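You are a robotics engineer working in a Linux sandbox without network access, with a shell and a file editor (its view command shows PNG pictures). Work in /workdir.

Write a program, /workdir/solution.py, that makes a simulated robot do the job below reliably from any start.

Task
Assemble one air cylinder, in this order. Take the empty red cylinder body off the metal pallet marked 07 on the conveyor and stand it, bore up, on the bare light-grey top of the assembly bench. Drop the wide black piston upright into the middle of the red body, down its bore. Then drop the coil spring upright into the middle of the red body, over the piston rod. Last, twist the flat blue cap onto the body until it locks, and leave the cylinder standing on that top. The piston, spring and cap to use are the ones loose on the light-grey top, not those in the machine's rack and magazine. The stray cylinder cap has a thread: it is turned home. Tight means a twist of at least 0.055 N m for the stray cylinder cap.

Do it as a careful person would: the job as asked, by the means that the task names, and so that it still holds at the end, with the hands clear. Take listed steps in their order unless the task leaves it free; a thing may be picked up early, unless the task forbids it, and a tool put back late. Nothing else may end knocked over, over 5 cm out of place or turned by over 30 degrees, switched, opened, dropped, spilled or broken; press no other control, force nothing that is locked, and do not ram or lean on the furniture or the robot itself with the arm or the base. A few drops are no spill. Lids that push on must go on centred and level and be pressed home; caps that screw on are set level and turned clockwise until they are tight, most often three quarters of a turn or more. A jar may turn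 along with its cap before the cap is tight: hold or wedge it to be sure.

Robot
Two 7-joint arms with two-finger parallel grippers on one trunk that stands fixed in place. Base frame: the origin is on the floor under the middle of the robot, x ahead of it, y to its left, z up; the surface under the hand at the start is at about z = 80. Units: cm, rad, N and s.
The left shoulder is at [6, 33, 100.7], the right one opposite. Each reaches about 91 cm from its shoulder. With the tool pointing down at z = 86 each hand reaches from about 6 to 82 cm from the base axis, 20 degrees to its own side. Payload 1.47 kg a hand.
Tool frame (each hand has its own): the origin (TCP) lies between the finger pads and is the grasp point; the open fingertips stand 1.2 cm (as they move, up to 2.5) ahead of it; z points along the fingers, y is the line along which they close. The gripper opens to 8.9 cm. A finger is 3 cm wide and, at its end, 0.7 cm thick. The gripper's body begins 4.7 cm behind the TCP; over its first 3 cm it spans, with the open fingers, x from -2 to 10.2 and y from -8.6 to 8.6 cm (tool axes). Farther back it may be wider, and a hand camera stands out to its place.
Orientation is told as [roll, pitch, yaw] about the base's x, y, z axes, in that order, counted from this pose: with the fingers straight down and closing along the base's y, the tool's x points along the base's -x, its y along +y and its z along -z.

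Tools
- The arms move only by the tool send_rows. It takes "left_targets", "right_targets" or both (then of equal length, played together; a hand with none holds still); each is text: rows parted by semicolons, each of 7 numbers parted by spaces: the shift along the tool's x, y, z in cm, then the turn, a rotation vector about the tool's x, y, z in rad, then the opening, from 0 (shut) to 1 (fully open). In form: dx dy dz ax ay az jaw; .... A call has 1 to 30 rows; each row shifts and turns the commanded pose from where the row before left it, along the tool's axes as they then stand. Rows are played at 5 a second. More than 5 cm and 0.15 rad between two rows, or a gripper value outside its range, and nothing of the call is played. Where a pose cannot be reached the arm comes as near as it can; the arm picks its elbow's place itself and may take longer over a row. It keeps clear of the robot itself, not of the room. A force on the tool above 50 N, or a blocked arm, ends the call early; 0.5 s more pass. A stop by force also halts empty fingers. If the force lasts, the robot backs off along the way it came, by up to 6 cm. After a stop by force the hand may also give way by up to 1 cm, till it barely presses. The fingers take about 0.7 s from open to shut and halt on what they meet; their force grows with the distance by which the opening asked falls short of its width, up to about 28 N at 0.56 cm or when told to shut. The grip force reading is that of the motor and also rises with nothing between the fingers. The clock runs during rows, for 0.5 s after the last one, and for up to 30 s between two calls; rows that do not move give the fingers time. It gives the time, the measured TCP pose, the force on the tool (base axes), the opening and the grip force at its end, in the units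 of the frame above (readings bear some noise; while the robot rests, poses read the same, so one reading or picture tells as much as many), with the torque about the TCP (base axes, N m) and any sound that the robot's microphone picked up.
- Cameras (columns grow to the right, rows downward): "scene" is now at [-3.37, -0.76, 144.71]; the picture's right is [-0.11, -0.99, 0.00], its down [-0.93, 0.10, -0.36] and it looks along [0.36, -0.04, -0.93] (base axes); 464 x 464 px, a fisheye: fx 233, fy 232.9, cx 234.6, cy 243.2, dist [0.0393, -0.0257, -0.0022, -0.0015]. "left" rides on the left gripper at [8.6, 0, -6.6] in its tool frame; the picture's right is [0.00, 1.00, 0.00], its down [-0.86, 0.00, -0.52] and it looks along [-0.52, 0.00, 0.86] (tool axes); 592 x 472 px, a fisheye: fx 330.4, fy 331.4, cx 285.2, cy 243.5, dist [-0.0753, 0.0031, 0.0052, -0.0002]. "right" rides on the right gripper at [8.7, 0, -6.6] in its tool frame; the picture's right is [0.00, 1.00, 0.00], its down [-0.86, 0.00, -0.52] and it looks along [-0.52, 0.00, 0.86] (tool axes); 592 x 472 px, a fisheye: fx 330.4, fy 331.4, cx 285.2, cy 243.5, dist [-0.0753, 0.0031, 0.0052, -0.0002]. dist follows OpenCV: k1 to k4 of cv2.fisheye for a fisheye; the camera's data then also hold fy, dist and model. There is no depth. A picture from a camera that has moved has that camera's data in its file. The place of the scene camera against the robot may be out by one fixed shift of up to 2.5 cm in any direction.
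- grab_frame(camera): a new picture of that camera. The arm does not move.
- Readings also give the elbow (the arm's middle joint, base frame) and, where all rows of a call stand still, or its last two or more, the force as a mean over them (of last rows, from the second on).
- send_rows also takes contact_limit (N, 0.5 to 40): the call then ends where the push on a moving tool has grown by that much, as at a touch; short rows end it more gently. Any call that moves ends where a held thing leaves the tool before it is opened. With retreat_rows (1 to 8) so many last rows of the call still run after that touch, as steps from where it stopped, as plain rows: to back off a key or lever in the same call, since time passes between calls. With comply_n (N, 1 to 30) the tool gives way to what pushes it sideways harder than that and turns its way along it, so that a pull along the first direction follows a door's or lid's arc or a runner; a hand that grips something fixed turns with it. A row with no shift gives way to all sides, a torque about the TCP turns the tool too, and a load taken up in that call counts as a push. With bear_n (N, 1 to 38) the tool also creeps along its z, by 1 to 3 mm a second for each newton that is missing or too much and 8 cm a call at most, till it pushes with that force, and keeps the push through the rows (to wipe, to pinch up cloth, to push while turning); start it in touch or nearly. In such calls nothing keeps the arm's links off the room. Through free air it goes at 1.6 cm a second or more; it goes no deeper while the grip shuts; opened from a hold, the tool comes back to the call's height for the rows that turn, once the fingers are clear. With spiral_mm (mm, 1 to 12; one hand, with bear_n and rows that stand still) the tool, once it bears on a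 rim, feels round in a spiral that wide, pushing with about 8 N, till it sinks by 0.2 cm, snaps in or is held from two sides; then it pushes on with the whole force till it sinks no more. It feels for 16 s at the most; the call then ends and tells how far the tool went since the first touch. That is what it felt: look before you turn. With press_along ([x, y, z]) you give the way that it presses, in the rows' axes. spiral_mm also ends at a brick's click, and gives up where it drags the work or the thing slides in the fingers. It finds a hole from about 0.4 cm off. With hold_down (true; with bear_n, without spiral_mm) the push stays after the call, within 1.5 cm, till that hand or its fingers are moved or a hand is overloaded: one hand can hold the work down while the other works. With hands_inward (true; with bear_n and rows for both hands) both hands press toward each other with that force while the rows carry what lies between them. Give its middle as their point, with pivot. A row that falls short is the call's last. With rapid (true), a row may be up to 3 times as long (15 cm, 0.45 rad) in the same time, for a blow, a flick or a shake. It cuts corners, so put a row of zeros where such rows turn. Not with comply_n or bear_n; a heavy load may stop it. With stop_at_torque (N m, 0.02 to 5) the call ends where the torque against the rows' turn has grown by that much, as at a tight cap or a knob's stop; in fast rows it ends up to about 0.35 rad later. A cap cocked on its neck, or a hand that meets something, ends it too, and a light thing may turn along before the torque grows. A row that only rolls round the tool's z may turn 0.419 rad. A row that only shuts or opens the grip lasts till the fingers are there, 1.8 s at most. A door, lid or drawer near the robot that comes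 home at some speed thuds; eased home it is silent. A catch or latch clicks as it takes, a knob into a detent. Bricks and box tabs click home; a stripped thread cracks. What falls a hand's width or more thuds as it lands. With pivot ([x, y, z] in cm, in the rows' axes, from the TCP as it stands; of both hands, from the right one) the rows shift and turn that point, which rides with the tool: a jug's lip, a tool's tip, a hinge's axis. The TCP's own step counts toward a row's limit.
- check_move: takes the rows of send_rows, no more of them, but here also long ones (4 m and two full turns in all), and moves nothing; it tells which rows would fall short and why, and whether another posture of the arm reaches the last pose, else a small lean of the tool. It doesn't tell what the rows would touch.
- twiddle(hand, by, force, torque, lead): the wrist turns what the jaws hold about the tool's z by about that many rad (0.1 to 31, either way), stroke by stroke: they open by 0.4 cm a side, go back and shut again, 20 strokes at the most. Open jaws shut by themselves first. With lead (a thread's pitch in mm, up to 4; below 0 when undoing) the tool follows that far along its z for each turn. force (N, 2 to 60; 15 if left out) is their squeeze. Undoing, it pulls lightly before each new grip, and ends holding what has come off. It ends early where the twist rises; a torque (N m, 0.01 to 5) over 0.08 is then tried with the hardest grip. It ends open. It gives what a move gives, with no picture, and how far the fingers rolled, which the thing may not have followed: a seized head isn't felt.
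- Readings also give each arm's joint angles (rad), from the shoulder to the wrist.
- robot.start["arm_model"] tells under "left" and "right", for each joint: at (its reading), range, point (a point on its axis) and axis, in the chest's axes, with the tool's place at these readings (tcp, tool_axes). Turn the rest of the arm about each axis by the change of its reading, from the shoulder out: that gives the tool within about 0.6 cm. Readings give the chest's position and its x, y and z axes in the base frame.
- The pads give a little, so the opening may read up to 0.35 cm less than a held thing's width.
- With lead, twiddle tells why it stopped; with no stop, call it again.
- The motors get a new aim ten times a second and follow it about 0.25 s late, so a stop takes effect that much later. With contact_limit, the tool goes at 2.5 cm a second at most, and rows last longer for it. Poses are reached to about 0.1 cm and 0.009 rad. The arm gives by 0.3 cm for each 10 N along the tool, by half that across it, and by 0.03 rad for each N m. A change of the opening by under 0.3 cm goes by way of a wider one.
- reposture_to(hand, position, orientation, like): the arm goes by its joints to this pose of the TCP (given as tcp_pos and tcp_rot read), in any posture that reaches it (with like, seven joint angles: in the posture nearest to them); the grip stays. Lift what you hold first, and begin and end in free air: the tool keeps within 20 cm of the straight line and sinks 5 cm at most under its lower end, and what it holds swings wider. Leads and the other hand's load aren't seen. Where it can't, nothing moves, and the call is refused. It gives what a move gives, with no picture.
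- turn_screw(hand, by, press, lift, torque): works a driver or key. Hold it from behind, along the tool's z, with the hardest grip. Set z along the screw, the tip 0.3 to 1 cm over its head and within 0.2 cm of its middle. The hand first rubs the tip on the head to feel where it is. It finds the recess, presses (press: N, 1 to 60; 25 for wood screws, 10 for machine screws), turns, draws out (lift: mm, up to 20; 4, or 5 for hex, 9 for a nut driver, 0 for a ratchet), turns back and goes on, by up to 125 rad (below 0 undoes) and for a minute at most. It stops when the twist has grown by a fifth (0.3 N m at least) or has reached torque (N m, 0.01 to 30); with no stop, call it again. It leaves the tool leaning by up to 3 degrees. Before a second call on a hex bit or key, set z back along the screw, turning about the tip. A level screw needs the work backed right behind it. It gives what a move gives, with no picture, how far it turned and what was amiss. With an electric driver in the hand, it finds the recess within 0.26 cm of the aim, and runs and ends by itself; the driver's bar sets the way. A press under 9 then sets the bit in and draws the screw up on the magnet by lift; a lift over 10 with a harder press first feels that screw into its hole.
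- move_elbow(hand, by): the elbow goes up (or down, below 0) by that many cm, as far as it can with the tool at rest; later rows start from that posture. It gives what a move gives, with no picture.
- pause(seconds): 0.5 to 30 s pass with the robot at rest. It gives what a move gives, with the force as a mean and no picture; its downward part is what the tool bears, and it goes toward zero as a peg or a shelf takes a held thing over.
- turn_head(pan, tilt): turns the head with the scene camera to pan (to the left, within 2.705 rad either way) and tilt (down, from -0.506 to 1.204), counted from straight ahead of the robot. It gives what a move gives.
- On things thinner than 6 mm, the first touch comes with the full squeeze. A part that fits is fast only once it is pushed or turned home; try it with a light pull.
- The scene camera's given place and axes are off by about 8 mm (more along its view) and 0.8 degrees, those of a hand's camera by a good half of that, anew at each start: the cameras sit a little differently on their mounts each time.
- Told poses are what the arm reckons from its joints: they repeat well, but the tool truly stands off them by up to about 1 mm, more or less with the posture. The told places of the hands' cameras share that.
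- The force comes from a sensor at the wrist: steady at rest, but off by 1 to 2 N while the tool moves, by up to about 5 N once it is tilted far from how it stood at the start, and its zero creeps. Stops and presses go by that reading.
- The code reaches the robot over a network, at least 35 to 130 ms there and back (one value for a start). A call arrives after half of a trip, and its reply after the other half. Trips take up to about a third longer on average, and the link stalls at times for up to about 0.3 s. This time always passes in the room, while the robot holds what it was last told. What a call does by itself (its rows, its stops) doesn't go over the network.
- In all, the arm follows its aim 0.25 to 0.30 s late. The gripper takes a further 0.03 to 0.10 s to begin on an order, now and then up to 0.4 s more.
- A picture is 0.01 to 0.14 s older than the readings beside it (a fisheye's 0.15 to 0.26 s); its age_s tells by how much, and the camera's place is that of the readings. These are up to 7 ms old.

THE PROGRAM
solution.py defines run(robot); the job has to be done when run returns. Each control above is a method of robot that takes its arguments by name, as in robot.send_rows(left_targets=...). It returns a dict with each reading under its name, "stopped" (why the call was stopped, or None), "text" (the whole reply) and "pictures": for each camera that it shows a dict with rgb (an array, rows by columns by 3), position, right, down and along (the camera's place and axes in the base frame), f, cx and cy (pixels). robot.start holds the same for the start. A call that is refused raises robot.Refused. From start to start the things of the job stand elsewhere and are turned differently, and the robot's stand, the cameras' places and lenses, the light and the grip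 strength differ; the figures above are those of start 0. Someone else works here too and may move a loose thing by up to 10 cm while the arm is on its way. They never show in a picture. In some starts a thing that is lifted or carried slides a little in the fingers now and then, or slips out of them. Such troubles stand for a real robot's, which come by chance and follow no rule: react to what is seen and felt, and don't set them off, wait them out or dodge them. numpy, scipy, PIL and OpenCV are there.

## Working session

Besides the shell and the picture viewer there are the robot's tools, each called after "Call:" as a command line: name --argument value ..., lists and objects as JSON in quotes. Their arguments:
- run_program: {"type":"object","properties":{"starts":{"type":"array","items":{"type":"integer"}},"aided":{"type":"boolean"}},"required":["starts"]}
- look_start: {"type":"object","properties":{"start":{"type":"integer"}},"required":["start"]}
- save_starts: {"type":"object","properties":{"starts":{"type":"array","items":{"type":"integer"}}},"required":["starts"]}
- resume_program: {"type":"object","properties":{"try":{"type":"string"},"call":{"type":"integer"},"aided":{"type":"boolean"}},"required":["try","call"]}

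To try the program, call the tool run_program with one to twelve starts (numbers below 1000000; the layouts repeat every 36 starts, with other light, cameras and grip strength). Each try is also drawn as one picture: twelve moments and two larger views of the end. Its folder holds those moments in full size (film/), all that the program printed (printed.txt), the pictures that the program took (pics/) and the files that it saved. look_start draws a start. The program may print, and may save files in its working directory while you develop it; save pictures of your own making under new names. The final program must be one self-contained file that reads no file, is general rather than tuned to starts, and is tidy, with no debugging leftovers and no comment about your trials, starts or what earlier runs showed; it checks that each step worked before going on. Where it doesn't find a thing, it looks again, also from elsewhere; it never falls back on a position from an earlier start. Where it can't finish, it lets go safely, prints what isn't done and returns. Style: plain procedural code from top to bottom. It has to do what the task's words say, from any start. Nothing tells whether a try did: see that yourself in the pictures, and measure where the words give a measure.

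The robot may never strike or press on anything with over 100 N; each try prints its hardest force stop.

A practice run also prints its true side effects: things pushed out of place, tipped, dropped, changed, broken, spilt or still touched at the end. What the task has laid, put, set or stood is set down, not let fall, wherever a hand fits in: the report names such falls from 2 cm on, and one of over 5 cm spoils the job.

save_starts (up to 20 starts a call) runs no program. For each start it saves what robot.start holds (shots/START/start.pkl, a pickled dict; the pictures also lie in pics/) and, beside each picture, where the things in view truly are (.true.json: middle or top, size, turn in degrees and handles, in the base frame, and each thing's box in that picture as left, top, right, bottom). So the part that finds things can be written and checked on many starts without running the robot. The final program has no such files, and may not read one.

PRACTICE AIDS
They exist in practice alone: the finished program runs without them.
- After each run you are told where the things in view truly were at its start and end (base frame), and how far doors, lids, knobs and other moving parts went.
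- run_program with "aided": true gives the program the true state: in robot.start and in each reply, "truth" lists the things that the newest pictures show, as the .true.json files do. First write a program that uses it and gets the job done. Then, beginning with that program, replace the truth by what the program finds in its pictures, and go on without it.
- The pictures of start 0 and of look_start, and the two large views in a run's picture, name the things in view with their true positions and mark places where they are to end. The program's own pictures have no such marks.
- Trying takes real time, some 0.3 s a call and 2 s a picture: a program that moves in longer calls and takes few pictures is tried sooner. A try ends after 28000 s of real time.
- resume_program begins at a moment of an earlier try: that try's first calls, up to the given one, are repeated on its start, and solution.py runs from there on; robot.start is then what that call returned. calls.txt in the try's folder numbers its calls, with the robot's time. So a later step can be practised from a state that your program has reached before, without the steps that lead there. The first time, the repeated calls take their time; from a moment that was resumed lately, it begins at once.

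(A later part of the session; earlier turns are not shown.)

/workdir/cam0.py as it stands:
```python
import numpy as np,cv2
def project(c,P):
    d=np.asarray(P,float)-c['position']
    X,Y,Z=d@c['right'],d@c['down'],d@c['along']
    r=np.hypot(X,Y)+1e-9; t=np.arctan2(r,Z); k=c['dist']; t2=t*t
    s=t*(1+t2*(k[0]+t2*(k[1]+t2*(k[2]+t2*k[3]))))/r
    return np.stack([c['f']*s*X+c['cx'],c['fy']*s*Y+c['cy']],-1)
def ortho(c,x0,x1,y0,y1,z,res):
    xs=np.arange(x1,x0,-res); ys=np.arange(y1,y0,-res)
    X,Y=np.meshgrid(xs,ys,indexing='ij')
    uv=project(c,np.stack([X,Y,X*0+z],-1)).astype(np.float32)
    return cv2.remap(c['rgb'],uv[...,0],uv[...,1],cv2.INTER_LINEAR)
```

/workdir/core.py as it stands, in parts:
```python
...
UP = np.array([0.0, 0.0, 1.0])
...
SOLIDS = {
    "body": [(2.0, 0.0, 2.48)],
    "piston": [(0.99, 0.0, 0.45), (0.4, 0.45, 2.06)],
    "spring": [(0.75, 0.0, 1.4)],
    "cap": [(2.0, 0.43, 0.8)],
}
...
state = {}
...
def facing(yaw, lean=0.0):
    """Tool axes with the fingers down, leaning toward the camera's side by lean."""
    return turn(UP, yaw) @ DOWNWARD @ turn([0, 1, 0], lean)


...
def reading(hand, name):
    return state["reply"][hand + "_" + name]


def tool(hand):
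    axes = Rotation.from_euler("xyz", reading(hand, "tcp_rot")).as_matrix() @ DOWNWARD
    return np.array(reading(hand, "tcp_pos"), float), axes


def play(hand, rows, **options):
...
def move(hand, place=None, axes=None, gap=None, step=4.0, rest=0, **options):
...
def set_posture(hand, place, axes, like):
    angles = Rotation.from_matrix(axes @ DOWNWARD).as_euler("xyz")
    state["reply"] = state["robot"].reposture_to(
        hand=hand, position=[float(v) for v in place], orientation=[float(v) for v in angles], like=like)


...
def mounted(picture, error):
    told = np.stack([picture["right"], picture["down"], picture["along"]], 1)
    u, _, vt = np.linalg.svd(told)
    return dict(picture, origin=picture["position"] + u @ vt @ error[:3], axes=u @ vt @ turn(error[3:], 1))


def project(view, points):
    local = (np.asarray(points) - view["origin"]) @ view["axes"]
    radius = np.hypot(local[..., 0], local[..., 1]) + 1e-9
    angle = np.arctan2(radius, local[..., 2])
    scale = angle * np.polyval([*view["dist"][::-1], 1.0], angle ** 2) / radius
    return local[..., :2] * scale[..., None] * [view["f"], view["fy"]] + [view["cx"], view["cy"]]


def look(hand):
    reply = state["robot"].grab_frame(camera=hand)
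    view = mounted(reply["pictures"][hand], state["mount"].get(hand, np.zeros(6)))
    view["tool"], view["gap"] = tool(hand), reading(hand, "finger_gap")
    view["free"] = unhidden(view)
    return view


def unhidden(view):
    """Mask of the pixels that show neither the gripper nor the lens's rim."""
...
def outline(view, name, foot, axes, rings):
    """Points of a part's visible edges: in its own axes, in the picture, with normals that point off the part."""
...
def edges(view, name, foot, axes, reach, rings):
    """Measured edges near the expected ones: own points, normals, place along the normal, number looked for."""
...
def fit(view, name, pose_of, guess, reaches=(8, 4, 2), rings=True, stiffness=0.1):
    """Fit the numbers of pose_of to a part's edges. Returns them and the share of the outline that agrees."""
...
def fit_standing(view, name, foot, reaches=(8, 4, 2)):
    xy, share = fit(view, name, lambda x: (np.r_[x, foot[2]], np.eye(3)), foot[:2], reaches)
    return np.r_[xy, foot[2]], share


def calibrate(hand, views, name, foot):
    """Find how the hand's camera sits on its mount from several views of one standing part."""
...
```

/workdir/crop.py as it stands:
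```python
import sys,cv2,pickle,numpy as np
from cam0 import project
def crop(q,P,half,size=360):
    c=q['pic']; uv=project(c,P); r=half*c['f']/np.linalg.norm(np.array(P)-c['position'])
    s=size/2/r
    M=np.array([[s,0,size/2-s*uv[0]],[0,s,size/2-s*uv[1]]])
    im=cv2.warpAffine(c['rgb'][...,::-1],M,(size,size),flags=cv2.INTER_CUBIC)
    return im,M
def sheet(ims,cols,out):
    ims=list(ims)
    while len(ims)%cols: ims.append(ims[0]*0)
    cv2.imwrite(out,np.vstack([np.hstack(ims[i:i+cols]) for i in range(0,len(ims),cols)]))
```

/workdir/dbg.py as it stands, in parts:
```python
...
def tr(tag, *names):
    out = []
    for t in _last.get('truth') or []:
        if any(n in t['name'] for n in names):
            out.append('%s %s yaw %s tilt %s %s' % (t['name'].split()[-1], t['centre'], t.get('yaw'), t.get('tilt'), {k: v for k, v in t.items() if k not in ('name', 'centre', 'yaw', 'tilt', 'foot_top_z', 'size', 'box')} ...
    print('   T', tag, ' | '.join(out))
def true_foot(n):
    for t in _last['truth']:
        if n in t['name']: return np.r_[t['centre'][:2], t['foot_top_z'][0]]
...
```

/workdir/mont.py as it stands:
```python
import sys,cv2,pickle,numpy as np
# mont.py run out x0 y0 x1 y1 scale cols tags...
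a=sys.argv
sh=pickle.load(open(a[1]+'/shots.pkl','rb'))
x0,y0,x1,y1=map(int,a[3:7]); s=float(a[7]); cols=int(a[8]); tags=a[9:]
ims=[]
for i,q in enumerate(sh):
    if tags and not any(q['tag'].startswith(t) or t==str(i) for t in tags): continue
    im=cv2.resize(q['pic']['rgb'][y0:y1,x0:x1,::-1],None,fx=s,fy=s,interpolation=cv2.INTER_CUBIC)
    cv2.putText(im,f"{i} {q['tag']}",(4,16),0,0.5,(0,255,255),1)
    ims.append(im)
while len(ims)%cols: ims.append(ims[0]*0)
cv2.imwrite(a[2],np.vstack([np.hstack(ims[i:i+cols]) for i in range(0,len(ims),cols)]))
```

```bash
cd /workdir; head -28 runs/006_start9/printed.txt | cut -c1-230;  python3 mont.py runs/006_start9 v/a.png 0 0 592 472 0.6 3 0 1 2 3 4 5
```

```text
  #1 2.2 repo r [29.96, -35.05, 114.95] [0.0, 0.002, -1.571] F [-0.1, 0.0, 0.4] T [0.0, -0.01, 0.01] g 8.87 0.1 
  #2 6.2 repo l [40.01, 11.99, 104.01] [-0.002, -0.262, 3.14] F [0.2, -0.3, 0.1] T [0.03, 0.03, -0.01] g 8.87 0.1 
  #3 7.2 send l [40.0, 12.01, 104.02] [-0.002, -0.262, 3.138] F [0.2, 0.0, -0.2] T [-0.01, 0.04, 0.0] g 8.87 0.0 
  #4 pic 0
  #5 10.4 send l [40.07, 11.93, 88.01] [-0.002, 0.0, 1.606] F [-0.1, 0.1, -0.2] T [-0.02, -0.01, 0.0] g 4.0 0.0 
  #6 11.6 send l [39.93, 12.02, 82.95] [0.005, 0.003, 1.197] F [0.1, 0.2, 0.1] T [-0.04, 0.03, 0.01] g 4.0 0.1 
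  #7 13.3 send l [39.97, 11.97, 82.48] [0.003, 0.004, 1.201] F [-0.4, -0.4, 0.4] T [0.06, -0.03, 0.01] g 4.0 0.1 stopped in row 6 (left hand): TOUCH
bench 80.06112256587701
  #8 14.3 send l [39.87, 12.07, 88.46] [0.0, 0.004, 1.199] F [-0.3, -0.1, 0.2] T [0.02, -0.05, 0.01] g 8.87 0.1 
  #9 16.6 send l [47.3, 0.38, 88.06] [0.002, 0.0, 1.995] F [-0.3, -0.1, 0.0] T [0.02, -0.05, 0.0] g 8.87 0.0 
  #10 pic 1
  #11 18.7 send l [50.04, 6.63, 86.06] [0.0, -0.004, 1.407] F [0.1, -0.3, -0.1] T [0.05, 0.03, 0.0] g 8.87 0.0 
  #12 pic 2
  #13 21.1 send l [52.3, 0.86, 92.07] [0.003, 0.0, 0.695] F [0.0, 0.0, -0.1] T [0.01, 0.0, -0.01] g 8.87 0.1 
  #14 pic 3
  #15 23.2 send l [48.48, -2.31, 85.64] [-0.007, -0.002, 0.002] F [0.1, 0.0, 0.4] T [0.0, 0.02, 0.0] g 8.87 0.1 
  #16 pic 4
(array([ 0.057, -0.163, -0.758, -0.005,  0.01 , -0.004, 48.622, -2.312,  0.091]), [0.2160773541050247, 0.9431221079333059, 0.3222244306766695, 0.3711048694445649])
  #17 26.3 send l [45.04, 9.98, 100.03] [-0.002, 0.0, 1.504] F [0.2, 0.0, -0.1] T [0.0, 0.05, 0.01] g 8.87 0.1 
  #18 29.4 send l [48.04, 19.96, 107.94] [-0.002, -0.26, 3.136] F [-0.3, -0.2, 0.1] T [0.04, -0.04, 0.01] g 8.87 0.1 
  #19 31.4 send l [62.79, 36.49, 104.89] [-0.004, -0.264, -3.138] F [0.0, -0.2, -0.3] T [0.03, 0.01, -0.01] g 6.15 0.1 
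  #20 pic 5
body [57.205 36.731 87.561] 0.2641509433962264 0.3616719159175348
  #21 36.5 send l [59.54, 36.62, 95.86] [-0.009, -0.257, -3.138] F [-0.1, -0.4, 0.7] T [0.05, 0.06, 0.01] g 6.15 0.3 stopped in row 3 (left hand): TOUCH
  #22 37.8 send l [59.51, 37.22, 95.41] [-0.019, -0.173, 3.142] F [0.3, 0.0, 2.8] T [-0.05, -0.05, -0.02] g 6.72 0.1 stops so far: 1, the hardest at 61 N / stopped in row 2 (left hand): the force on the tool passed its limit at 61
  #23 38.6 send l [58.82, 37.48, 94.75] [-0.029, -0.112, -3.135] F [7.8, 11.2, 29.5] T [1.01, -0.6, -0.08] g 6.72 11.2 stops so far: 1, the hardest at 61 N
  #24 39.4 send l [58.23, 37.04, 92.16] [-0.047, -0.103, -3.127] F [10.9, 11.0, 43.2] T [1.04, -0.97, -0.12] g 7.0 13.2 stops so far: 1, the hardest at 61 N
  #25 40.4 send l [58.3, 36.73, 92.49] [-0.064, -0.077, -3.133] F [-2.9, -3.6, 7.7] T [0.19, -0.16, 0.0] g 8.28 0.0 stops so far: 2, the hardest at 61 N / stopped in row 1 (left hand): the force on the tool passed its limit at 55 
```

View /workdir/v/a.png

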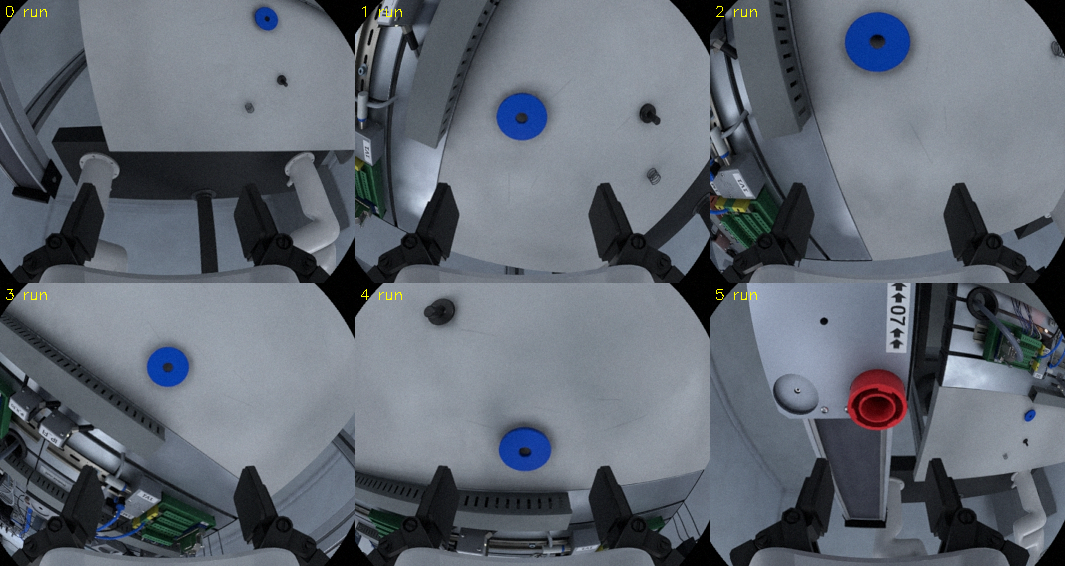

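```bash
cd /workdir; cat > off.py <<'E'
import pickle,sys
from core import *
import core
from crop import sheet
np.set_printoptions(precision=3,suppress=True,linewidth=170)
def load(run): return pickle.load(open(f'{run}/shots.pkl','rb'))
def view_of(q,mount=None):
    h=q['cam']
    if mount is None: mount=q.get('mount',{}).get(h,np.zeros(6))
    state['reply']=q['r']; state.setdefault('mount',{})
    v=mounted(q['pic'],mount); v['tool'],v['gap']=tool(h),reading(h,'finger_gap'); v['hand']=h; v['free']=unhidden(v)
    return v
def tfoot(q,n):
    for t in q['truth']:
        if n in t['name']: return np.r_[t['centre'][:2],t['foot_top_z'][0]]
def overlay(v,name,foot,axes=np.eye(3),half=3.0,size=300,rings=True,label=''):
    P=foot+axes[:,2]*0.8; uv=project(v,P); r=half*v['f']/np.linalg.norm(P-v['origin']); s=size/2/r
    M=np.array([[s,0,size/2-s*uv[0]],[0,s,size/2-s*uv[1]]])
    im=cv2.warpAffine(v['rgb'][...,::-1],M,(size,size),flags=cv2.INTER_CUBIC)
    if name:
        for u in outline(v,name,foot,axes,rings)[1]@M[:,:2].T+M[:,2]: cv2.circle(im,tuple(int(a*16) for a in u),12,(0,255,255),-1,cv2.LINE_AA,4)
    cv2.putText(im,label,(3,14),0,.45,(0,255,0))
    return im
E
python3 - <<'E'
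from off import *
sh=load('runs/006_start9')
V=[view_of(q,np.zeros(6)) for q in sh[1:5]]
c=np.array([48.5,-2.3,80.06])
for v in V: print(fit_standing(v,'cap',c,(25,12,4,2)),v['bias'], v['age_s'], (v['origin']-v['tool'][0])@v['tool'][1], v['axes'].T@v['tool'][1][:,2], v['dist'],v['f'],v['cx'],v['cy'])
x,r=calibrate('left',V,'cap',c); print(x,r)
ims=[overlay(view_of(q,x[:6]),'cap',np.r_[x[6:8],80.06]) for q in sh[1:5]]
v=view_of(sh[5]); ims.append(overlay(v,'body',tfoot(sh[5],'body')))
v=view_of(sh[5],np.zeros(6)); ims.append(overlay(v,'body',tfoot(sh[5],'body')))
for q in (sh[4],sh[5]):
    v=view_of(q); im=v['rgb'][...,::-1].copy(); im[~v['free'],1]+=60; ims.append(cv2.resize(im,(300,300),interpolation=cv2.INTER_AREA))
sheet(ims,4,'v/a.png')
E
```

```text
(array([48.703, -2.022, 80.06 ]), np.float64(0.4)) 1.8617050889143947 0.204 [ 8.671  0.056 -6.6  ] [ 0.001 -0.518  0.856] [-0.075  0.003  0.005 -0.   ] 330.4 285.2 243.5
(array([48.821, -1.905, 80.06 ]), np.float64(0.19858156028368795)) -1.284578637942107 0.204 [ 8.687  0.04  -6.665] [-0.001 -0.516  0.856] [-0.075  0.003  0.005 -0.   ] 330.4 285.2 243.5
(array([48.984, -2.281, 80.06 ]), np.float64(0.7872340425531915)) 1.479020439098441 0.221 [ 8.724  0.003 -6.61 ] [-0.    -0.517  0.856] [-0.075  0.003  0.005 -0.   ] 330.4 285.2 243.5
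(array([48.715, -2.553, 80.06 ]), np.float64(0.24770642201834864)) 0.5316490449423228 0.224 [ 8.677 -0.059 -6.607] [-0.001 -0.517  0.856] [-0.075  0.003  0.005 -0.   ] 330.4 285.2 243.5
[ 0.057 -0.164 -0.76  -0.005  0.01  -0.004 48.623 -2.313  0.09 ] [0.21139875999489988, 0.9395394670477586, 0.32032678775447465, 0.37055493557601693]
```

View /workdir/v/a.png

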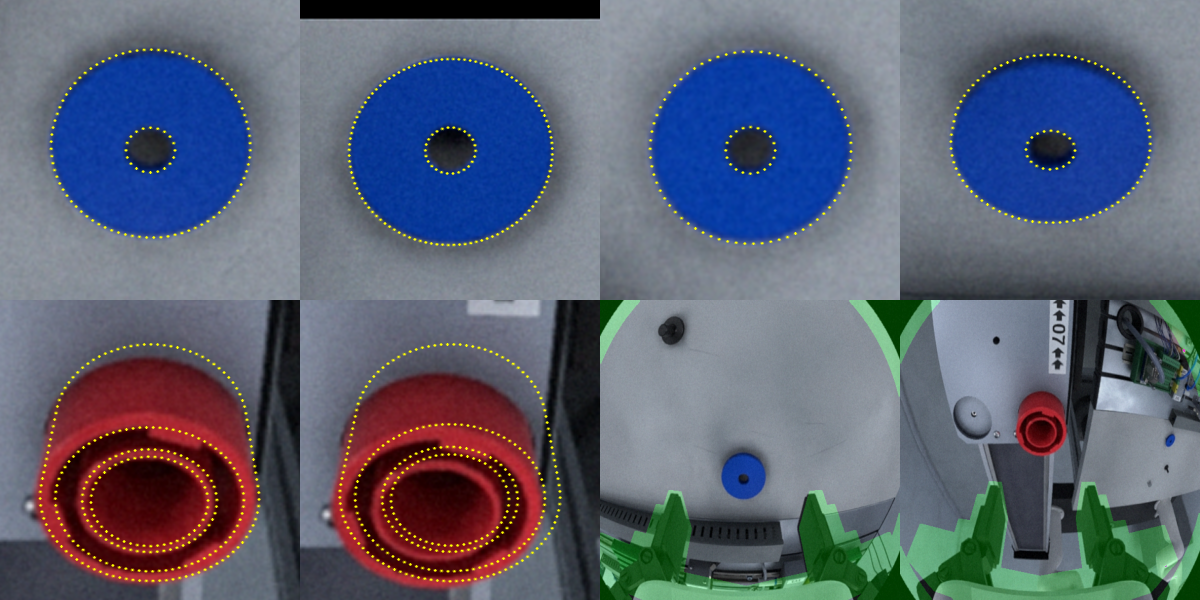

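```bash
cd /workdir; python3 - <<'E'
from off import *
for run in ('runs/005_start21','runs/006_start9'):
    sh=load(run); L=[]
    for q in sh:
        v=view_of(q,np.zeros(6)); p,A=v['tool']
        L.append(np.r_[(v['origin']-p)@A, Rotation.from_matrix(A.T@v['axes']).as_rotvec()*1000])
    L=np.array(L); print(L.mean(0)); print((L-np.median(L,0))[:14]); print(L.std(0))
E
python3 - <<'E'
import pickle,numpy as np
sh=pickle.load(open('/workdir/runs/005_start21/shots.pkl','rb'))
J=np.array([q['r']['left_joint angles'] for q in sh])
for j in range(7):
    best=sorted((-abs(np.exp(2j*np.pi*J[:,j]/s).mean()),s) for s in np.arange(0.0012,0.012,0.000002))[:2]
    print(j,best)
E
```

```text
[   8.665    0.037   -6.628 -425.447 -425.405 1528.9  ]
[[-0.136  0.004 -0.02  -0.994  0.116  0.168]
 [-0.159  0.006 -0.067 -0.293  0.061  0.33 ]
 [-0.135 -0.024 -0.04  -0.549  0.002  0.434]
 [-0.125 -0.014 -0.038 -0.309  0.066  0.428]
 [-0.125 -0.014 -0.038 -0.153  0.241  0.562]
 [-0.138 -0.004 -0.031 -0.212  0.319  0.4  ]
 [ 0.122 -0.075 -0.239  3.516  9.355 -3.23 ]
 [-0.157 -0.013 -0.006 -0.8    0.219 -1.51 ]
 [-0.134  0.034  0.014 -1.145 -2.08  -0.372]
 [-0.097  0.042  0.021 -0.212  0.384 -0.033]
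 [ 0.012  0.041 -0.008  0.186  0.204 -0.696]
 [ 0.031  0.018  0.022 -0.953 -0.445  0.799]
 [ 0.051 -0.034  0.002 -1.029 -0.099  0.258]
 [ 0.034 -0.07  -0.001 -0.926 -1.185 -1.32 ]]
[0.08  0.04  0.051 0.994 1.991 0.828]
[   8.648    0.034   -6.615 -425.486 -426.313 1529.079]
[[-0.    -0.003  0.    -0.734  0.644 -0.405]
 [ 0.048  0.013  0.009  0.    -0.936  0.483]
 [ 0.063 -0.004 -0.056  0.105  0.851  0.897]
 [ 0.101 -0.04  -0.001 -0.181  0.371  0.458]
 [ 0.054 -0.102  0.002 -0.503  0.73  -0.189]
 [-0.009  0.016  0.002  1.587  0.     0.   ]
 [-0.028  0.032 -0.015  1.396 -1.301  0.278]
 [-0.003  0.003 -0.005  0.063 -1.362 -0.38 ]
 [ 0.     0.     0.01  -0.123 -1.441 -0.049]]
[0.04  0.038 0.019 0.748 0.922 0.414]
0 [(np.float64(-0.6662848575860925), np.float64(0.0017460000000000132)), (np.float64(-0.6595370894214752), np.float64(0.002340000000000028))]
1 [(np.float64(-0.6463935686782052), np.float64(0.0023420000000000277)), (np.float64(-0.6421401406967743), np.float64(0.0017460000000000132))]
2 [(np.float64(-0.7362312641375846), np.float64(0.0023420000000000277)), (np.float64(-0.7040423327514138), np.float64(0.0023440000000000275))]
3 [(np.float64(-0.6507751475422602), np.float64(0.0023420000000000277)), (np.float64(-0.6454509593086577), np.float64(0.0017460000000000132))]
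4 [(np.float64(-0.6377250714757856), np.float64(0.001742000000000013)), (np.float64(-0.635720477641467), np.float64(0.002348000000000028))]
5 [(np.float64(-0.5931659904356317), np.float64(0.002340000000000028)), (np.float64(-0.5872837215610073), np.float64(0.0017460000000000132))]
6 [(np.float64(-0.6369409957737084), np.float64(0.0023420000000000277)), (np.float64(-0.5563460395077044), np.float64(0.0018860000000000166))]
```

```bash
cd /workdir; sed -i 's/DOWNWARD @ turn(\[0, 1, 0\], lean)/DOWNWARD @ turn([0, 1, 0], lean)/' core.py; cat > t4.py <<'E'

def run(robot):
    state.update(robot=robot, reply=robot.start, jaw={'left': 1.0, 'right': 1.0}, mount={})
    h = 'left'
    set_posture('right', [30, -35, 115], facing(-1.57), [0, -.3, 0, 1.4, 0, 1.6, -1.5])
    set_posture(h, [40, 12, 104], facing(1.5), [0.5, 0, 0, 1.8, 0, 1.3, -1])
    c = true_foot('cap')
    R = facing(0)
    move(h, c + UP * 6 - 3 * R[:, 0], R, rest=0); look(h)
    state['reply'] = robot.pause(seconds=0.5); look(h)
    state['reply'] = robot.pause(seconds=2); look(h)
    for d in [[.03, 0, 0]] * 6 + [[0, .03, 0]] * 6 + [[-.03, 0, 0]] * 4 + [[0, 0, .05]] * 4 + [[0, 0, .3]] * 4:
        play(h, [[*d, 0, 0, 0, 1.0], [0, 0, 0, 0, 0, 0, 1.0]]); look(h)
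    for yaw, off, hz in ((0.5,7,6),(1.0,0,5),(1.5,4,5),(2.0, 3, 8), (1.4, 9, 6), (0.7, 5, 12), (0.0, 0, 5.5),(0.2,5,5),(2.5,0,10),(3.1,0,12)):
        R = facing(yaw); move(h, c + UP * hz - off * R[:, 0], R, rest=2); look(h)
E
cat core.py t4.py dbg.py > solution.py
```

```text
(no output)
```

Call:
run_program --starts '[9]' --aided true

```text
start 9: the program ran to its end; ended at 62 s after 76 calls; force stops 0; side effects: none; picture: runs/007_start9/film.png
truly, at the start (base frame, cm): wide-bore cylinder body middle [64.8, 36.5, 98.1], turned -78.0 degrees; bench top top [36.5, -37.3, 80.0], turned -90.0 degrees; wide piston middle [37.9, -7.9, 81.0], turned -57.0 degrees; coil spring middle [31.5, -2.5, 80.7], turned 86.0 degrees; stray cylinder cap middle [48.5, -2.3, 80.4], turned -90.0 degrees
truly, at the end (base frame, cm): bench top top [36.5, -37.3, 80.0], turned -90.0 degrees; wide piston middle [37.9, -7.9, 81.0], turned -57.0 degrees; coil spring middle [31.5, -2.5, 80.7], turned 86.0 degrees; stray cylinder cap middle [48.5, -2.3, 80.4], turned -90.0 degrees; right plug front thumb screw middle [63.4, -18.8, 86.0], turned to 0.0 degrees (shut 0.0, open 270.0); right signal plug middle [65.7, -18.8, 85.1], turned -90.0 degrees; left plug front thumb screw middle [63.4, 16.7, 86.0], turned to 0.0 degrees (shut 0.0, open 270.0); right signal cable middle [69.1, -16.1, 86.2]; right plug rear thumb screw middle [68.0, -18.8, 86.0], turned to 0.0 degrees (shut 0.0, open 270.0); left signal plug middle [65.7, 16.7, 85.1], turned -90.0 degrees; left signal cable middle [69.0, 20.1, 85.8]; gauge lever middle [60.6, -47.3, 94.0], turned to -0.0 degrees (shut 0.0, open 55.0); spring shuttle middle [84.9, -22.9, 81.5], slid to 0.0 (shut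 0.0, open 7.6); gauge zero key middle [66.0, -51.7, 96.1], slid to -0.0 (shut 0.0, open 0.3)
truly, parts that move: gauge lever turns from 0 (shut) to 55 (open) degrees: -0 at the start, -0 to -0 on the way, -0 at the end; spring shuttle slides from 0 (shut) to 76 (open) mm: 0 at the start, 0 to 0 on the way, 0 at the end; left plug front thumb screw turns from 0 (shut) to 270 (open) degrees: 0 at the start, 0 to 0 on the way, 0 at the end; right clamp knob turns from 0 (shut) to 90 (open) degrees: 0 at the start, 0 to 0 on the way, 0 at the end; coupler strap slides from 0 (shut) to 8 (open) mm: 0 at the start, 0 to 0 on the way, 0 at the end; right plug front thumb screw turns from 0 (shut) to 270 (open) degrees: 0 at the start, 0 to 0 on the way, 0 at the end; right plug rear thumb screw turns from 0 (shut) to 270 (open) degrees: 0 at the start, 0 to 0 on the way, 0 at the end; left plug rear thumb screw turns from 0 (shut) to 270 (open) degrees: 0 at the start, 0 to 0 on the way, 0 at the end
8.2 send l [51.43, -2.19, 86.08] [0.0, -0.004, 0.007] F [0.2, -0.4, -0.2] T [0.05, 0.04, 0.01] g 8.87 0.1 
  #38 pic 17
  #39 29.4 send l [51.55, -2.19, 86.11] [0.0, -0.004, 0.007] F [-0.2, -0.6, -0.1] T [0.09, -0.02, 0.01] g 8.87 0.0 
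  #40 pic 18
  #41 30.5 send l [51.54, -2.19, 86.11] [0.0, -0.004, 0.007] F [-0.1, -0.7, 0.0] T [0.1, -0.01, 0.0] g 8.87 0.1 
  #42 pic 19
  #43 31.7 send l [51.52, -2.21, 85.99] [0.0, -0.004, 0.007] F [-0.3, -0.3, -0.3] T [0.04, -0.03, 0.0] g 8.87 0.1 
  #44 pic 20
  #45 32.8 send l [51.52, -2.21, 86.0] [0.0, -0.004, 0.007] F [-0.3, -0.3, -0.1] T [0.04, -0.04, 0.01] g 8.87 0.0 
  #46 pic 21
  #47 34.2 send l [51.52, -2.18, 85.89] [0.0, -0.004, 0.007] F [0.3, -0.1, 0.0] T [0.01, 0.04, 0.0] g 8.87 0.1 
  #48 pic 22
  #49 35.4 send l [51.51, -2.18, 85.6] [0.0, -0.004, 0.007] F [0.0, -0.2, 0.2] T [0.03, 0.0, 0.0] g 8.87 0.0 
  #50 pic 23
  #51 36.5 send l [51.49, -2.18, 85.3] [0.0, -0.004, 0.007] F [0.3, -0.3, 0.1] T [0.05, 0.06, 0.0] g 8.87 0.1 
  #52 pic 24
  #53 37.9 send l [51.51, -2.21, 85.0] [0.0, -0.004, 0.007] F [-0.2, -0.2, 0.1] T [0.02, -0.02, 0.0] g 8.87 0.2 
  #54 pic 25
  #55 39.0 send l [51.51, -2.21, 84.72] [0.0, -0.004, 0.007] F [-0.1, -0.3, 0.0] T [0.04, 0.0, 0.0] g 8.87 0.1 
  #56 pic 26
  #57 40.9 send l [54.64, 1.08, 85.96] [0.0, 0.002, 0.496] F [0.2, -0.1, 0.2] T [0.01, 0.03, 0.0] g 8.87 0.1 
  #58 pic 27
  #59 42.8 send l [48.49, -2.3, 85.0] [0.002, 0.002, 1.0] F [0.1, -0.2, 0.4] T [0.03, 0.03, 0.0] g 8.87 0.1 
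  #60 pic 28
  #61 44.8 send l [48.79, 1.72, 85.04] [-0.002, 0.006, 1.5] F [0.4, -0.3, 0.1] T [0.04, 0.07, 0.02] g 8.87 0.0 
  #62 pic 29
  #63 46.7 send l [47.23, 0.39, 87.96] [-0.004, -0.004, 1.998] F [0.0, 0.0, 0.2] T [0.0, 0.01, 0.01] g 8.87 0.1 
  #64 pic 30
  #65 48.8 send l [50.01, 6.58, 85.96] [0.0, -0.002, 1.401] F [0.3, -0.5, 0.5] T [0.07, 0.06, 0.01] g 8.87 0.1 
  #66 pic 31
  #67 51.1 send l [52.35, 0.92, 92.09] [0.0, 0.003, 0.703] F [0.1, 0.1, 0.1] T [-0.02, 0.02, 0.0] g 8.87 0.1 
  #68 pic 32
  #69 53.5 send l [48.5, -2.29, 85.42] [-0.002, -0.004, 0.002] F [0.1, -0.2, 0.2] T [0.02, 0.02, 0.01] g 8.87 0.1 
  #70 pic 33
  #71 55.0 send l [53.44, -1.34, 85.0] [0.0, 0.002, 0.194] F [-0.1, -0.5, 0.3] T [0.07, 0.0, 0.0] g 8.87 0.0 
  #72 pic 34
  #73 59.5 send l [48.44, -2.24, 90.0] [0.0, -0.002, 2.503] F [0.2, -0.4, 0.1] T [0.06, 0.04, 0.0] g 8.87 0.0 
  #74 pic 35
  #75 61.6 send l [48.56, -2.36, 91.99] [0.004, -0.002, 3.094] F [0.3, -0.1, 0.2] T [0.01, 0.06, 0.0] g 8.87 0.0 
  #76 pic 36
```

```bash
cd /workdir; python3 - <<'E'
from off import *
sh=load('runs/007_start9')
V=[view_of(q,np.zeros(6)) for q in sh]
c=np.array([48.5,-2.3,80.0])
x,r=calibrate('left',V[27:]+V[2:3],'cap',c); print(x,np.array(r))
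V=[view_of(q,x[:6]) for q in sh]
for i,(q,v) in enumerate(zip(sh,V)):
    f,s=fit_standing(v,'cap',c); p,A=v['tool']
    print(i,'tool',p,'cam',q['pic']['position'],'cam in tool',(q['pic']['position']-p)@A,'cap',f[:2]-x[6:8],round(s,2),round(v['bias'],2))
E
```

```text
[-0.083 -0.113 -0.624  0.001  0.017 -0.002 48.636 -2.319  0.271] [0.618 0.503 0.45  0.386 0.722 0.27  0.199 0.586 0.366 0.569 0.493]
0 tool [51.55 -2.41 86.1 ] cam [42.85 -2.53 92.65] cam in tool [ 8.681 -0.063 -6.576] cap [0.1   0.007] 0.87 0.55
1 tool [51.51 -2.39 86.1 ] cam [42.82 -2.51 92.67] cam in tool [ 8.664 -0.059 -6.605] cap [-0.    -0.009] 0.81 0.59
2 tool [51.51 -2.39 86.1 ] cam [42.82 -2.51 92.66] cam in tool [ 8.664 -0.059 -6.595] cap [ 0.001 -0.008] 0.85 0.66
3 tool [51.51 -2.39 86.1 ] cam [42.82 -2.52 92.66] cam in tool [ 8.664 -0.069 -6.595] cap [-0.004 -0.018] 0.82 0.64
4 tool [51.51 -2.39 86.1 ] cam [42.82 -2.52 92.66] cam in tool [ 8.664 -0.069 -6.595] cap [-0.005 -0.017] 0.85 0.64
5 tool [51.51 -2.39 86.1 ] cam [42.82 -2.51 92.66] cam in tool [ 8.664 -0.059 -6.595] cap [-0.004 -0.011] 0.84 0.58
6 tool [51.42 -2.38 86.09] cam [42.72 -2.52 92.69] cam in tool [ 8.674 -0.079 -6.635] cap [ 0.015 -0.014] 0.82 0.5
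7 tool [51.43 -2.38 86.09] cam [42.72 -2.52 92.68] cam in tool [ 8.684 -0.079 -6.625] cap [-0.001 -0.017] 0.75 0.51
8 tool [51.43 -2.38 86.09] cam [42.72 -2.52 92.68] cam in tool [ 8.684 -0.079 -6.625] cap [-0.006 -0.019] 0.77 0.52
9 tool [51.43 -2.38 86.09] cam [42.72 -2.52 92.69] cam in tool [ 8.684 -0.079 -6.635] cap [-0.001 -0.017] 0.81 0.49
10 tool [51.34 -2.28 86.09] cam [42.61 -2.41 92.67] cam in tool [ 8.704 -0.069 -6.615] cap [-0.005 -0.02 ] 0.77 0.46
11 tool [51.35 -2.29 86.1 ] cam [42.61 -2.41 92.66] cam in tool [ 8.714 -0.059 -6.595] cap [-0.022 -0.01 ] 0.77 0.54
12 tool [51.34 -2.29 86.1 ] cam [42.61 -2.41 92.66] cam in tool [ 8.704 -0.059 -6.595] cap [-0.02  -0.011] 0.76 0.56
13 tool [51.33 -2.17 86.1 ] cam [42.61 -2.3  92.67] cam in tool [ 8.694 -0.052 -6.605] cap [-0.017 -0.017] 0.85 0.59
14 tool [51.33 -2.18 86.11] cam [42.61 -2.31 92.67] cam in tool [ 8.694 -0.069 -6.595] cap [-0.012 -0.008] 0.8 0.7
15 tool [51.44 -2.19 86.08] cam [42.71 -2.31 92.66] cam in tool [ 8.704 -0.059 -6.615] cap [-0.03  -0.009] 0.81 0.67
16 tool [51.43 -2.2  86.08] cam [42.7  -2.31 92.66] cam in tool [ 8.704 -0.049 -6.615] cap [-0.024 -0.006] 0.82 0.66
17 tool [51.43 -2.19 86.08] cam [42.71 -2.3  92.66] cam in tool [ 8.694 -0.049 -6.615] cap [-0.015  0.004] 0.86 0.7
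18 tool [51.55 -2.19 86.11] cam [42.82 -2.31 92.66] cam in tool [ 8.704 -0.059 -6.585] cap [-0.03  -0.004] 0.87 0.68
19 tool [51.54 -2.19 86.11] cam [42.81 -2.31 92.67] cam in tool [ 8.704 -0.059 -6.595] cap [-0.018 -0.001] 0.9 0.62
20 tool [51.52 -2.21 85.99] cam [42.81 -2.31 92.56] cam in tool [ 8.684 -0.039 -6.605] cap [-0.007 -0.002] 0.86 0.6
21 tool [51.52 -2.21 86.  ] cam [42.81 -2.31 92.57] cam in tool [ 8.684 -0.039 -6.605] cap [-0.01   0.001] 0.87 0.63
22 tool [51.52 -2.18 85.89] cam [42.82 -2.32 92.47] cam in tool [ 8.674 -0.079 -6.615] cap [ 0.002 -0.01 ] 0.78 0.59
23 tool [51.51 -2.18 85.6 ] cam [42.81 -2.32 92.16] cam in tool [ 8.674 -0.079 -6.595] cap [ 0.004 -0.025] 0.83 0.57
24 tool [51.49 -2.18 85.3 ] cam [42.81 -2.32 91.89] cam in tool [ 8.654 -0.079 -6.625] cap [ 0.007 -0.013] 0.81 0.5
25 tool [51.51 -2.21 85.  ] cam [42.81 -2.33 91.56] cam in tool [ 8.674 -0.059 -6.595] cap [-0.03 -0.02] 0.78 0.61
26 tool [51.51 -2.21 84.72] cam [42.81 -2.33 91.29] cam in tool [ 8.674 -0.059 -6.605] cap [-0.011 -0.022] 0.78 0.47
27 tool [54.64  1.08 85.96] cam [47.05 -3.1  92.58] cam in tool [ 8.678 -0.064 -6.603] cap [-0.019 -0.026] 0.82 0.36
28 tool [48.49 -2.3  85.  ] cam [43.77 -9.62 91.64] cam in tool [ 8.723  0.03  -6.623] cap [0.016 0.039] 0.81 0.27
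29 tool [48.79  1.72 85.04] cam [48.1  -6.93 91.68] cam in tool [ 8.717  0.063 -6.588] cap [-0.014  0.014] 0.89 0.59
30 tool [47.23  0.39 87.96] cam [50.76 -7.59 94.53] cam in tool [ 8.699  0.067 -6.605] cap [-0.004  0.005] 0.87 0.62
31 tool [50.01  6.58 85.96] cam [48.49 -2.01 92.57] cam in tool [ 8.71   0.047 -6.627] cap [-0.013 -0.019] 0.85 0.28
32 tool [52.35  0.92 92.09] cam [45.74 -4.73 98.75] cam in tool [ 8.716 -0.037 -6.634] cap [-0.007 -0.002] 0.86 0.4
33 tool [48.5  -2.29 85.42] cam [39.8  -2.33 92.01] cam in tool [ 8.674 -0.036 -6.625] cap [0.008 0.007] 0.76 0.31
34 tool [53.44 -1.34 85.  ] cam [44.92 -3.07 91.61] cam in tool [ 8.707 -0.055 -6.593] cap [-0.023 -0.025] 0.86 0.56
35 tool [48.44 -2.24 90.  ] cam [55.37 -7.48 96.6 ] cam in tool [ 8.675  0.077 -6.617] cap [-0.029  0.003] 0.77 0.64
36 tool [48.56 -2.36 91.99] cam [57.21 -2.77 98.57] cam in tool [ 8.647  0.024 -6.597] cap [-0.02   0.022] 0.85 0.66
```

```bash
cd /workdir; cat > calx.py <<'E'
from off import *
def test(run,idx,feet,z):
    sh=load(run); V=[view_of(sh[i],np.zeros(6)) for i in idx]
    names=[sh[i]['tag'] if sh[i]['tag'] in SOLIDS else 'cap' for i in idx]
    keys=sorted(set(names))
    seen=[]
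    for v,n in zip(V,names):
        f,s=fit(v,n,lambda x:(x,np.eye(3)),np.r_[feet[n],z],(14,7,3,2),rings=False,stiffness=2)
        f,s=fit(v,n,lambda x:(x,np.eye(3)),f,(3,2),stiffness=2)
        seen.append(edges(v,n,f,np.eye(3),2,True))
    def ms(x):
        o=[]
        for v,n,(own,nr,fd,_) in zip(V,names,seen):
            w=mounted(v,x[:6]); w['f']=v['f']*(1+x[6]); w['fy']=v['fy']*(1+x[6]+x[7]); w['cx']+=x[8]; w['cy']+=x[9]; w['dist']=v['dist']+[x[10],0,0,0]
            k=12+3*keys.index(n)
            o.append((project(w,own+np.r_[x[k:k+2],z+x[11]])*nr).sum(1)-fd-x[k+2])
        return o
    for free in ([],[11],[6],[6,11],[6,7,11],[6,8,9,11],[6,10,11],[6,7,8,9,10,11]):
        x0=np.r_[np.zeros(12),np.concatenate([np.r_[feet[k],.4] for k in keys])]
        w=np.zeros(len(x0)); w[6:12]=1e4; w[free]=0
        s=least_squares(lambda x:np.r_[np.concatenate(ms(x)),w*(x-x0)],x0,x_scale='jac')
        s=least_squares(lambda x:np.r_[np.concatenate(ms(x)),w*(x-x0)],s.x,loss='soft_l1',f_scale=.3,x_scale='jac')
        print(free,s.x,round(np.median(abs(np.concatenate(ms(s.x)))),3))
test('runs/007_start9',[2]+list(range(27,37)),dict(cap=[48.6,-2.3]),80.0)
test('runs/005_start21',list(range(9,22)),dict(cap=[48.35,-2.39],body=[39.86,8.55],piston=[44.15,2.63]),80.0)
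E
python3 calx.py
```

```text
[] [-0.072 -0.118 -0.595  0.001  0.017 -0.    -0.     0.     0.    -0.     0.    -0.    48.615 -2.323  0.491] 0.363
[11] [-0.071 -0.387 -0.147  0.001  0.017 -0.001 -0.     0.     0.    -0.     0.    -0.523 48.615 -2.323  0.492] 0.361
[6] [-0.073 -0.128 -0.539  0.     0.017 -0.    -0.004  0.     0.    -0.     0.    -0.    48.615 -2.323  0.485] 0.37
[6, 11] [-0.072 -0.324 -0.219  0.001  0.017 -0.001 -0.004  0.     0.    -0.     0.    -0.382 48.615 -2.323  0.487] 0.369
[6, 7, 11] [-0.073 -0.264 -0.273 -0.001  0.018 -0.    -0.017  0.008  0.     0.     0.    -0.222 48.616 -2.322  0.307] 0.397
[6, 8, 9, 11] [-0.065 -0.291 -0.274  0.014  0.027  0.001 -0.005  0.     3.243 -4.523  0.    -0.319 48.616 -2.322  0.449] 0.372
[6, 10, 11] [-0.071 -0.065 -0.663  0.001  0.017 -0.001 -0.004  0.     0.     0.     0.008  0.096 48.615 -2.322  0.451] 0.359
[6, 7, 8, 9, 10, 11] [-0.066 -0.19  -0.397 -0.047  0.025  0.001 -0.018  0.012  2.445 15.277  0.011 -0.11  48.615 -2.321  0.295] 0.383
[] [ 0.182  0.08  -0.032 -0.003  0.003 -0.004  0.     0.003 -0.    -0.    -0.     0.    39.865  8.547 -0.09  48.36  -2.378  0.301 44.161  2.634  0.843] 0.352
[11] [ 0.182  0.388 -0.545 -0.003  0.003 -0.004  0.     0.003 -0.    -0.    -0.     0.6   39.863  8.547 -0.088 48.36  -2.379  0.295 44.158  2.633  0.843] 0.353
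[6] [ 0.182  0.096 -0.165 -0.002  0.002 -0.004  0.012  0.001  0.    -0.     0.     0.    39.868  8.545 -0.086 48.362 -2.38   0.379 44.163  2.632  0.886] 0.35
[6, 11] [ 0.183  0.776 -1.314 -0.002  0.002 -0.004  0.013  0.     0.    -0.    -0.     1.319 39.863  8.545 -0.079 48.362 -2.381  0.376 44.158  2.63   0.891] 0.35
[6, 7, 11] [ 0.18  -0.115  0.269 -0.002  0.003 -0.004 -0.003  0.009 -0.     0.    -0.    -0.385 39.865  8.548 -0.117 48.361 -2.374  0.228 44.162  2.637  0.807] 0.342
[6, 8, 9, 11] [ 0.183  0.603 -1.034  0.01   0.003 -0.004  0.015  0.     0.16  -3.787 -0.     0.969 39.864  8.546 -0.079 48.363 -2.38   0.375 44.159  2.63   0.889] 0.354
[6, 10, 11] [ 0.183  0.781 -1.322 -0.002  0.002 -0.004  0.013  0.     0.    -0.    -0.     1.33  39.863  8.545 -0.08  48.362 -2.381  0.376 44.158  2.63   0.891] 0.349
[6, 7, 8, 9, 10, 11] [ 0.177  0.104 -0.046 -0.031 -0.001 -0.004 -0.011  0.013 -1.585  8.611 -0.001  0.083 39.862  8.548 -0.13  48.358 -2.373  0.184 44.159  2.64   0.791] 0.335
```

```bash
cd /workdir; cat > calx2.py <<'E'
from off import *
import matplotlib; matplotlib.use('Agg'); import matplotlib.pyplot as plt
def test(run,idx,feet,z,ax,rings=False):
    sh=load(run); V=[view_of(sh[i],np.zeros(6)) for i in idx]
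    names=[sh[i]['tag'] if sh[i]['tag'] in SOLIDS else 'cap' for i in idx]
    keys=sorted(set(names))
    seen=[]
    for v,n in zip(V,names):
        f,s=fit(v,n,lambda x:(x,np.eye(3)),np.r_[feet[n],z],(14,7,3,2),rings=False,stiffness=2)
        seen.append(edges(v,n,f,np.eye(3),2,rings))
    def ms(x):
        o=[]
        for v,n,(own,nr,fd,_) in zip(V,names,seen):
            w=mounted(v,x[:6]); k=6+3*keys.index(n)
            o.append((project(w,own+np.r_[x[k:k+2],z])*nr).sum(1)-fd-x[k+2])
        return o
    x0=np.r_[np.zeros(6),np.concatenate([np.r_[feet[k],.4] for k in keys])]
    s=least_squares(lambda x:np.concatenate(ms(x)),x0,x_scale='jac')
    s=least_squares(lambda x:np.concatenate(ms(x)),s.x,loss='soft_l1',f_scale=.3,x_scale='jac')
    print(s.x,round(np.median(abs(np.concatenate(ms(s.x)))),3),np.array([np.median(abs(m)) for m in ms(s.x)]))
    for m,(own,nr,fd,_),n in zip(ms(s.x),seen,names):
        ax[keys.index(n)].plot(np.arctan2(nr[:,1],nr[:,0]),m,'.',ms=3); ax[keys.index(n)].set_title(n); ax[keys.index(n)].set_ylim(-2,2)
fig,ax=plt.subplots(3,4,figsize=(14,8))
old=core.likeness
for row,G in enumerate((None,1.0,2.2)):
    if G: core.likeness=lambda v,n: -255*(v['rgb'].astype(np.float32)[...,dict(body=[1],cap=[0],piston=[0,1,2])[n]].mean(-1)/255)**G
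    test('runs/007_start9',[2]+list(range(27,37)),dict(cap=[48.6,-2.3]),80.0,ax[row,:1])
    test('runs/005_start21',list(range(9,22)),dict(cap=[48.35,-2.39],body=[39.86,8.55],piston=[44.15,2.63]),80.0,ax[row,1:])
plt.tight_layout(); plt.savefig('v/a.png',dpi=85)
E
python3 calx2.py
```

```text
Traceback (most recent call last):
  File "/workdir/calx2.py", line 2, in <module>
    import matplotlib; matplotlib.use('Agg'); import matplotlib.pyplot as plt
    ^^^^^^^^^^^^^^^^^
ModuleNotFoundError: No module named 'matplotlib'
```

```bash
cd /workdir; python3 - <<'E'
s=open('calx2.py').read()
s=s.replace("import matplotlib; matplotlib.use('Agg'); import matplotlib.pyplot as plt\n","")
s=s.replace("        ax[keys.index(n)].plot(np.arctan2(nr[:,1],nr[:,0]),m,'.',ms=3); ax[keys.index(n)].set_title(n); ax[keys.index(n)].set_ylim(-2,2)","""        im=ax[keys.index(n)]; col=tuple(int(c) for c in np.random.randint(0,220,3)); cv2.line(im,(0,100),(300,100),(0,0,0)); cv2.putText(im,n,(3,12),0,.5,0)
        for a,r in zip(np.arctan2(nr[:,1],nr[:,0]),m): cv2.circle(im,(int(150+a*46),int(100-50*r)),1,col,-1)""")
s=s.replace("fig,ax=plt.subplots(3,4,figsize=(14,8))","ax=np.full((3,4,200,300,3),255,np.uint8)").replace("plt.tight_layout(); plt.savefig('v/a.png',dpi=85)","sheet(ax.reshape(12,200,300,3),4,'v/a.png')")
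open('calx2.py','w').write(s)
E
python3 calx2.py
```

```text
[-0.065 -0.158 -0.541 -0.001  0.017 -0.    48.612 -2.32   0.836] 0.268 [0.288 0.148 0.405 0.322 0.293 0.157 0.34  0.3   0.334 0.298 0.223]
[ 0.162  0.053  0.064 -0.004  0.005 -0.004 39.86   8.555  0.649 48.354 -2.373  0.689 44.156  2.64   0.994] 0.158 [0.172 0.064 0.206 0.227 0.122 0.107 0.208 0.124 0.505 0.172 0.172 0.606 0.226]
[-0.075 -0.134 -0.58  -0.001  0.017 -0.    48.621 -2.32   0.525] 0.213 [0.207 0.162 0.482 0.184 0.179 0.163 0.269 0.196 0.411 0.197 0.212]
[ 0.162  0.044  0.053 -0.005  0.004 -0.004 39.862  8.557  0.767 48.356 -2.375  0.637 44.16   2.638  0.971] 0.179 [0.16  0.092 0.273 0.25  0.155 0.122 0.202 0.099 0.554 0.161 0.19  0.641 0.246]
[-0.077 -0.127 -0.59  -0.001  0.017  0.    48.62  -2.32  -0.096] 0.207 [0.158 0.139 0.518 0.183 0.169 0.165 0.239 0.189 0.39  0.196 0.237]
[ 0.168  0.045  0.046 -0.005  0.004 -0.004 39.861  8.555  0.322 48.354 -2.376 -0.038 44.158  2.637  0.476] 0.179 [0.154 0.104 0.32  0.24  0.173 0.114 0.172 0.095 0.478 0.157 0.162 0.642 0.21 ]
```

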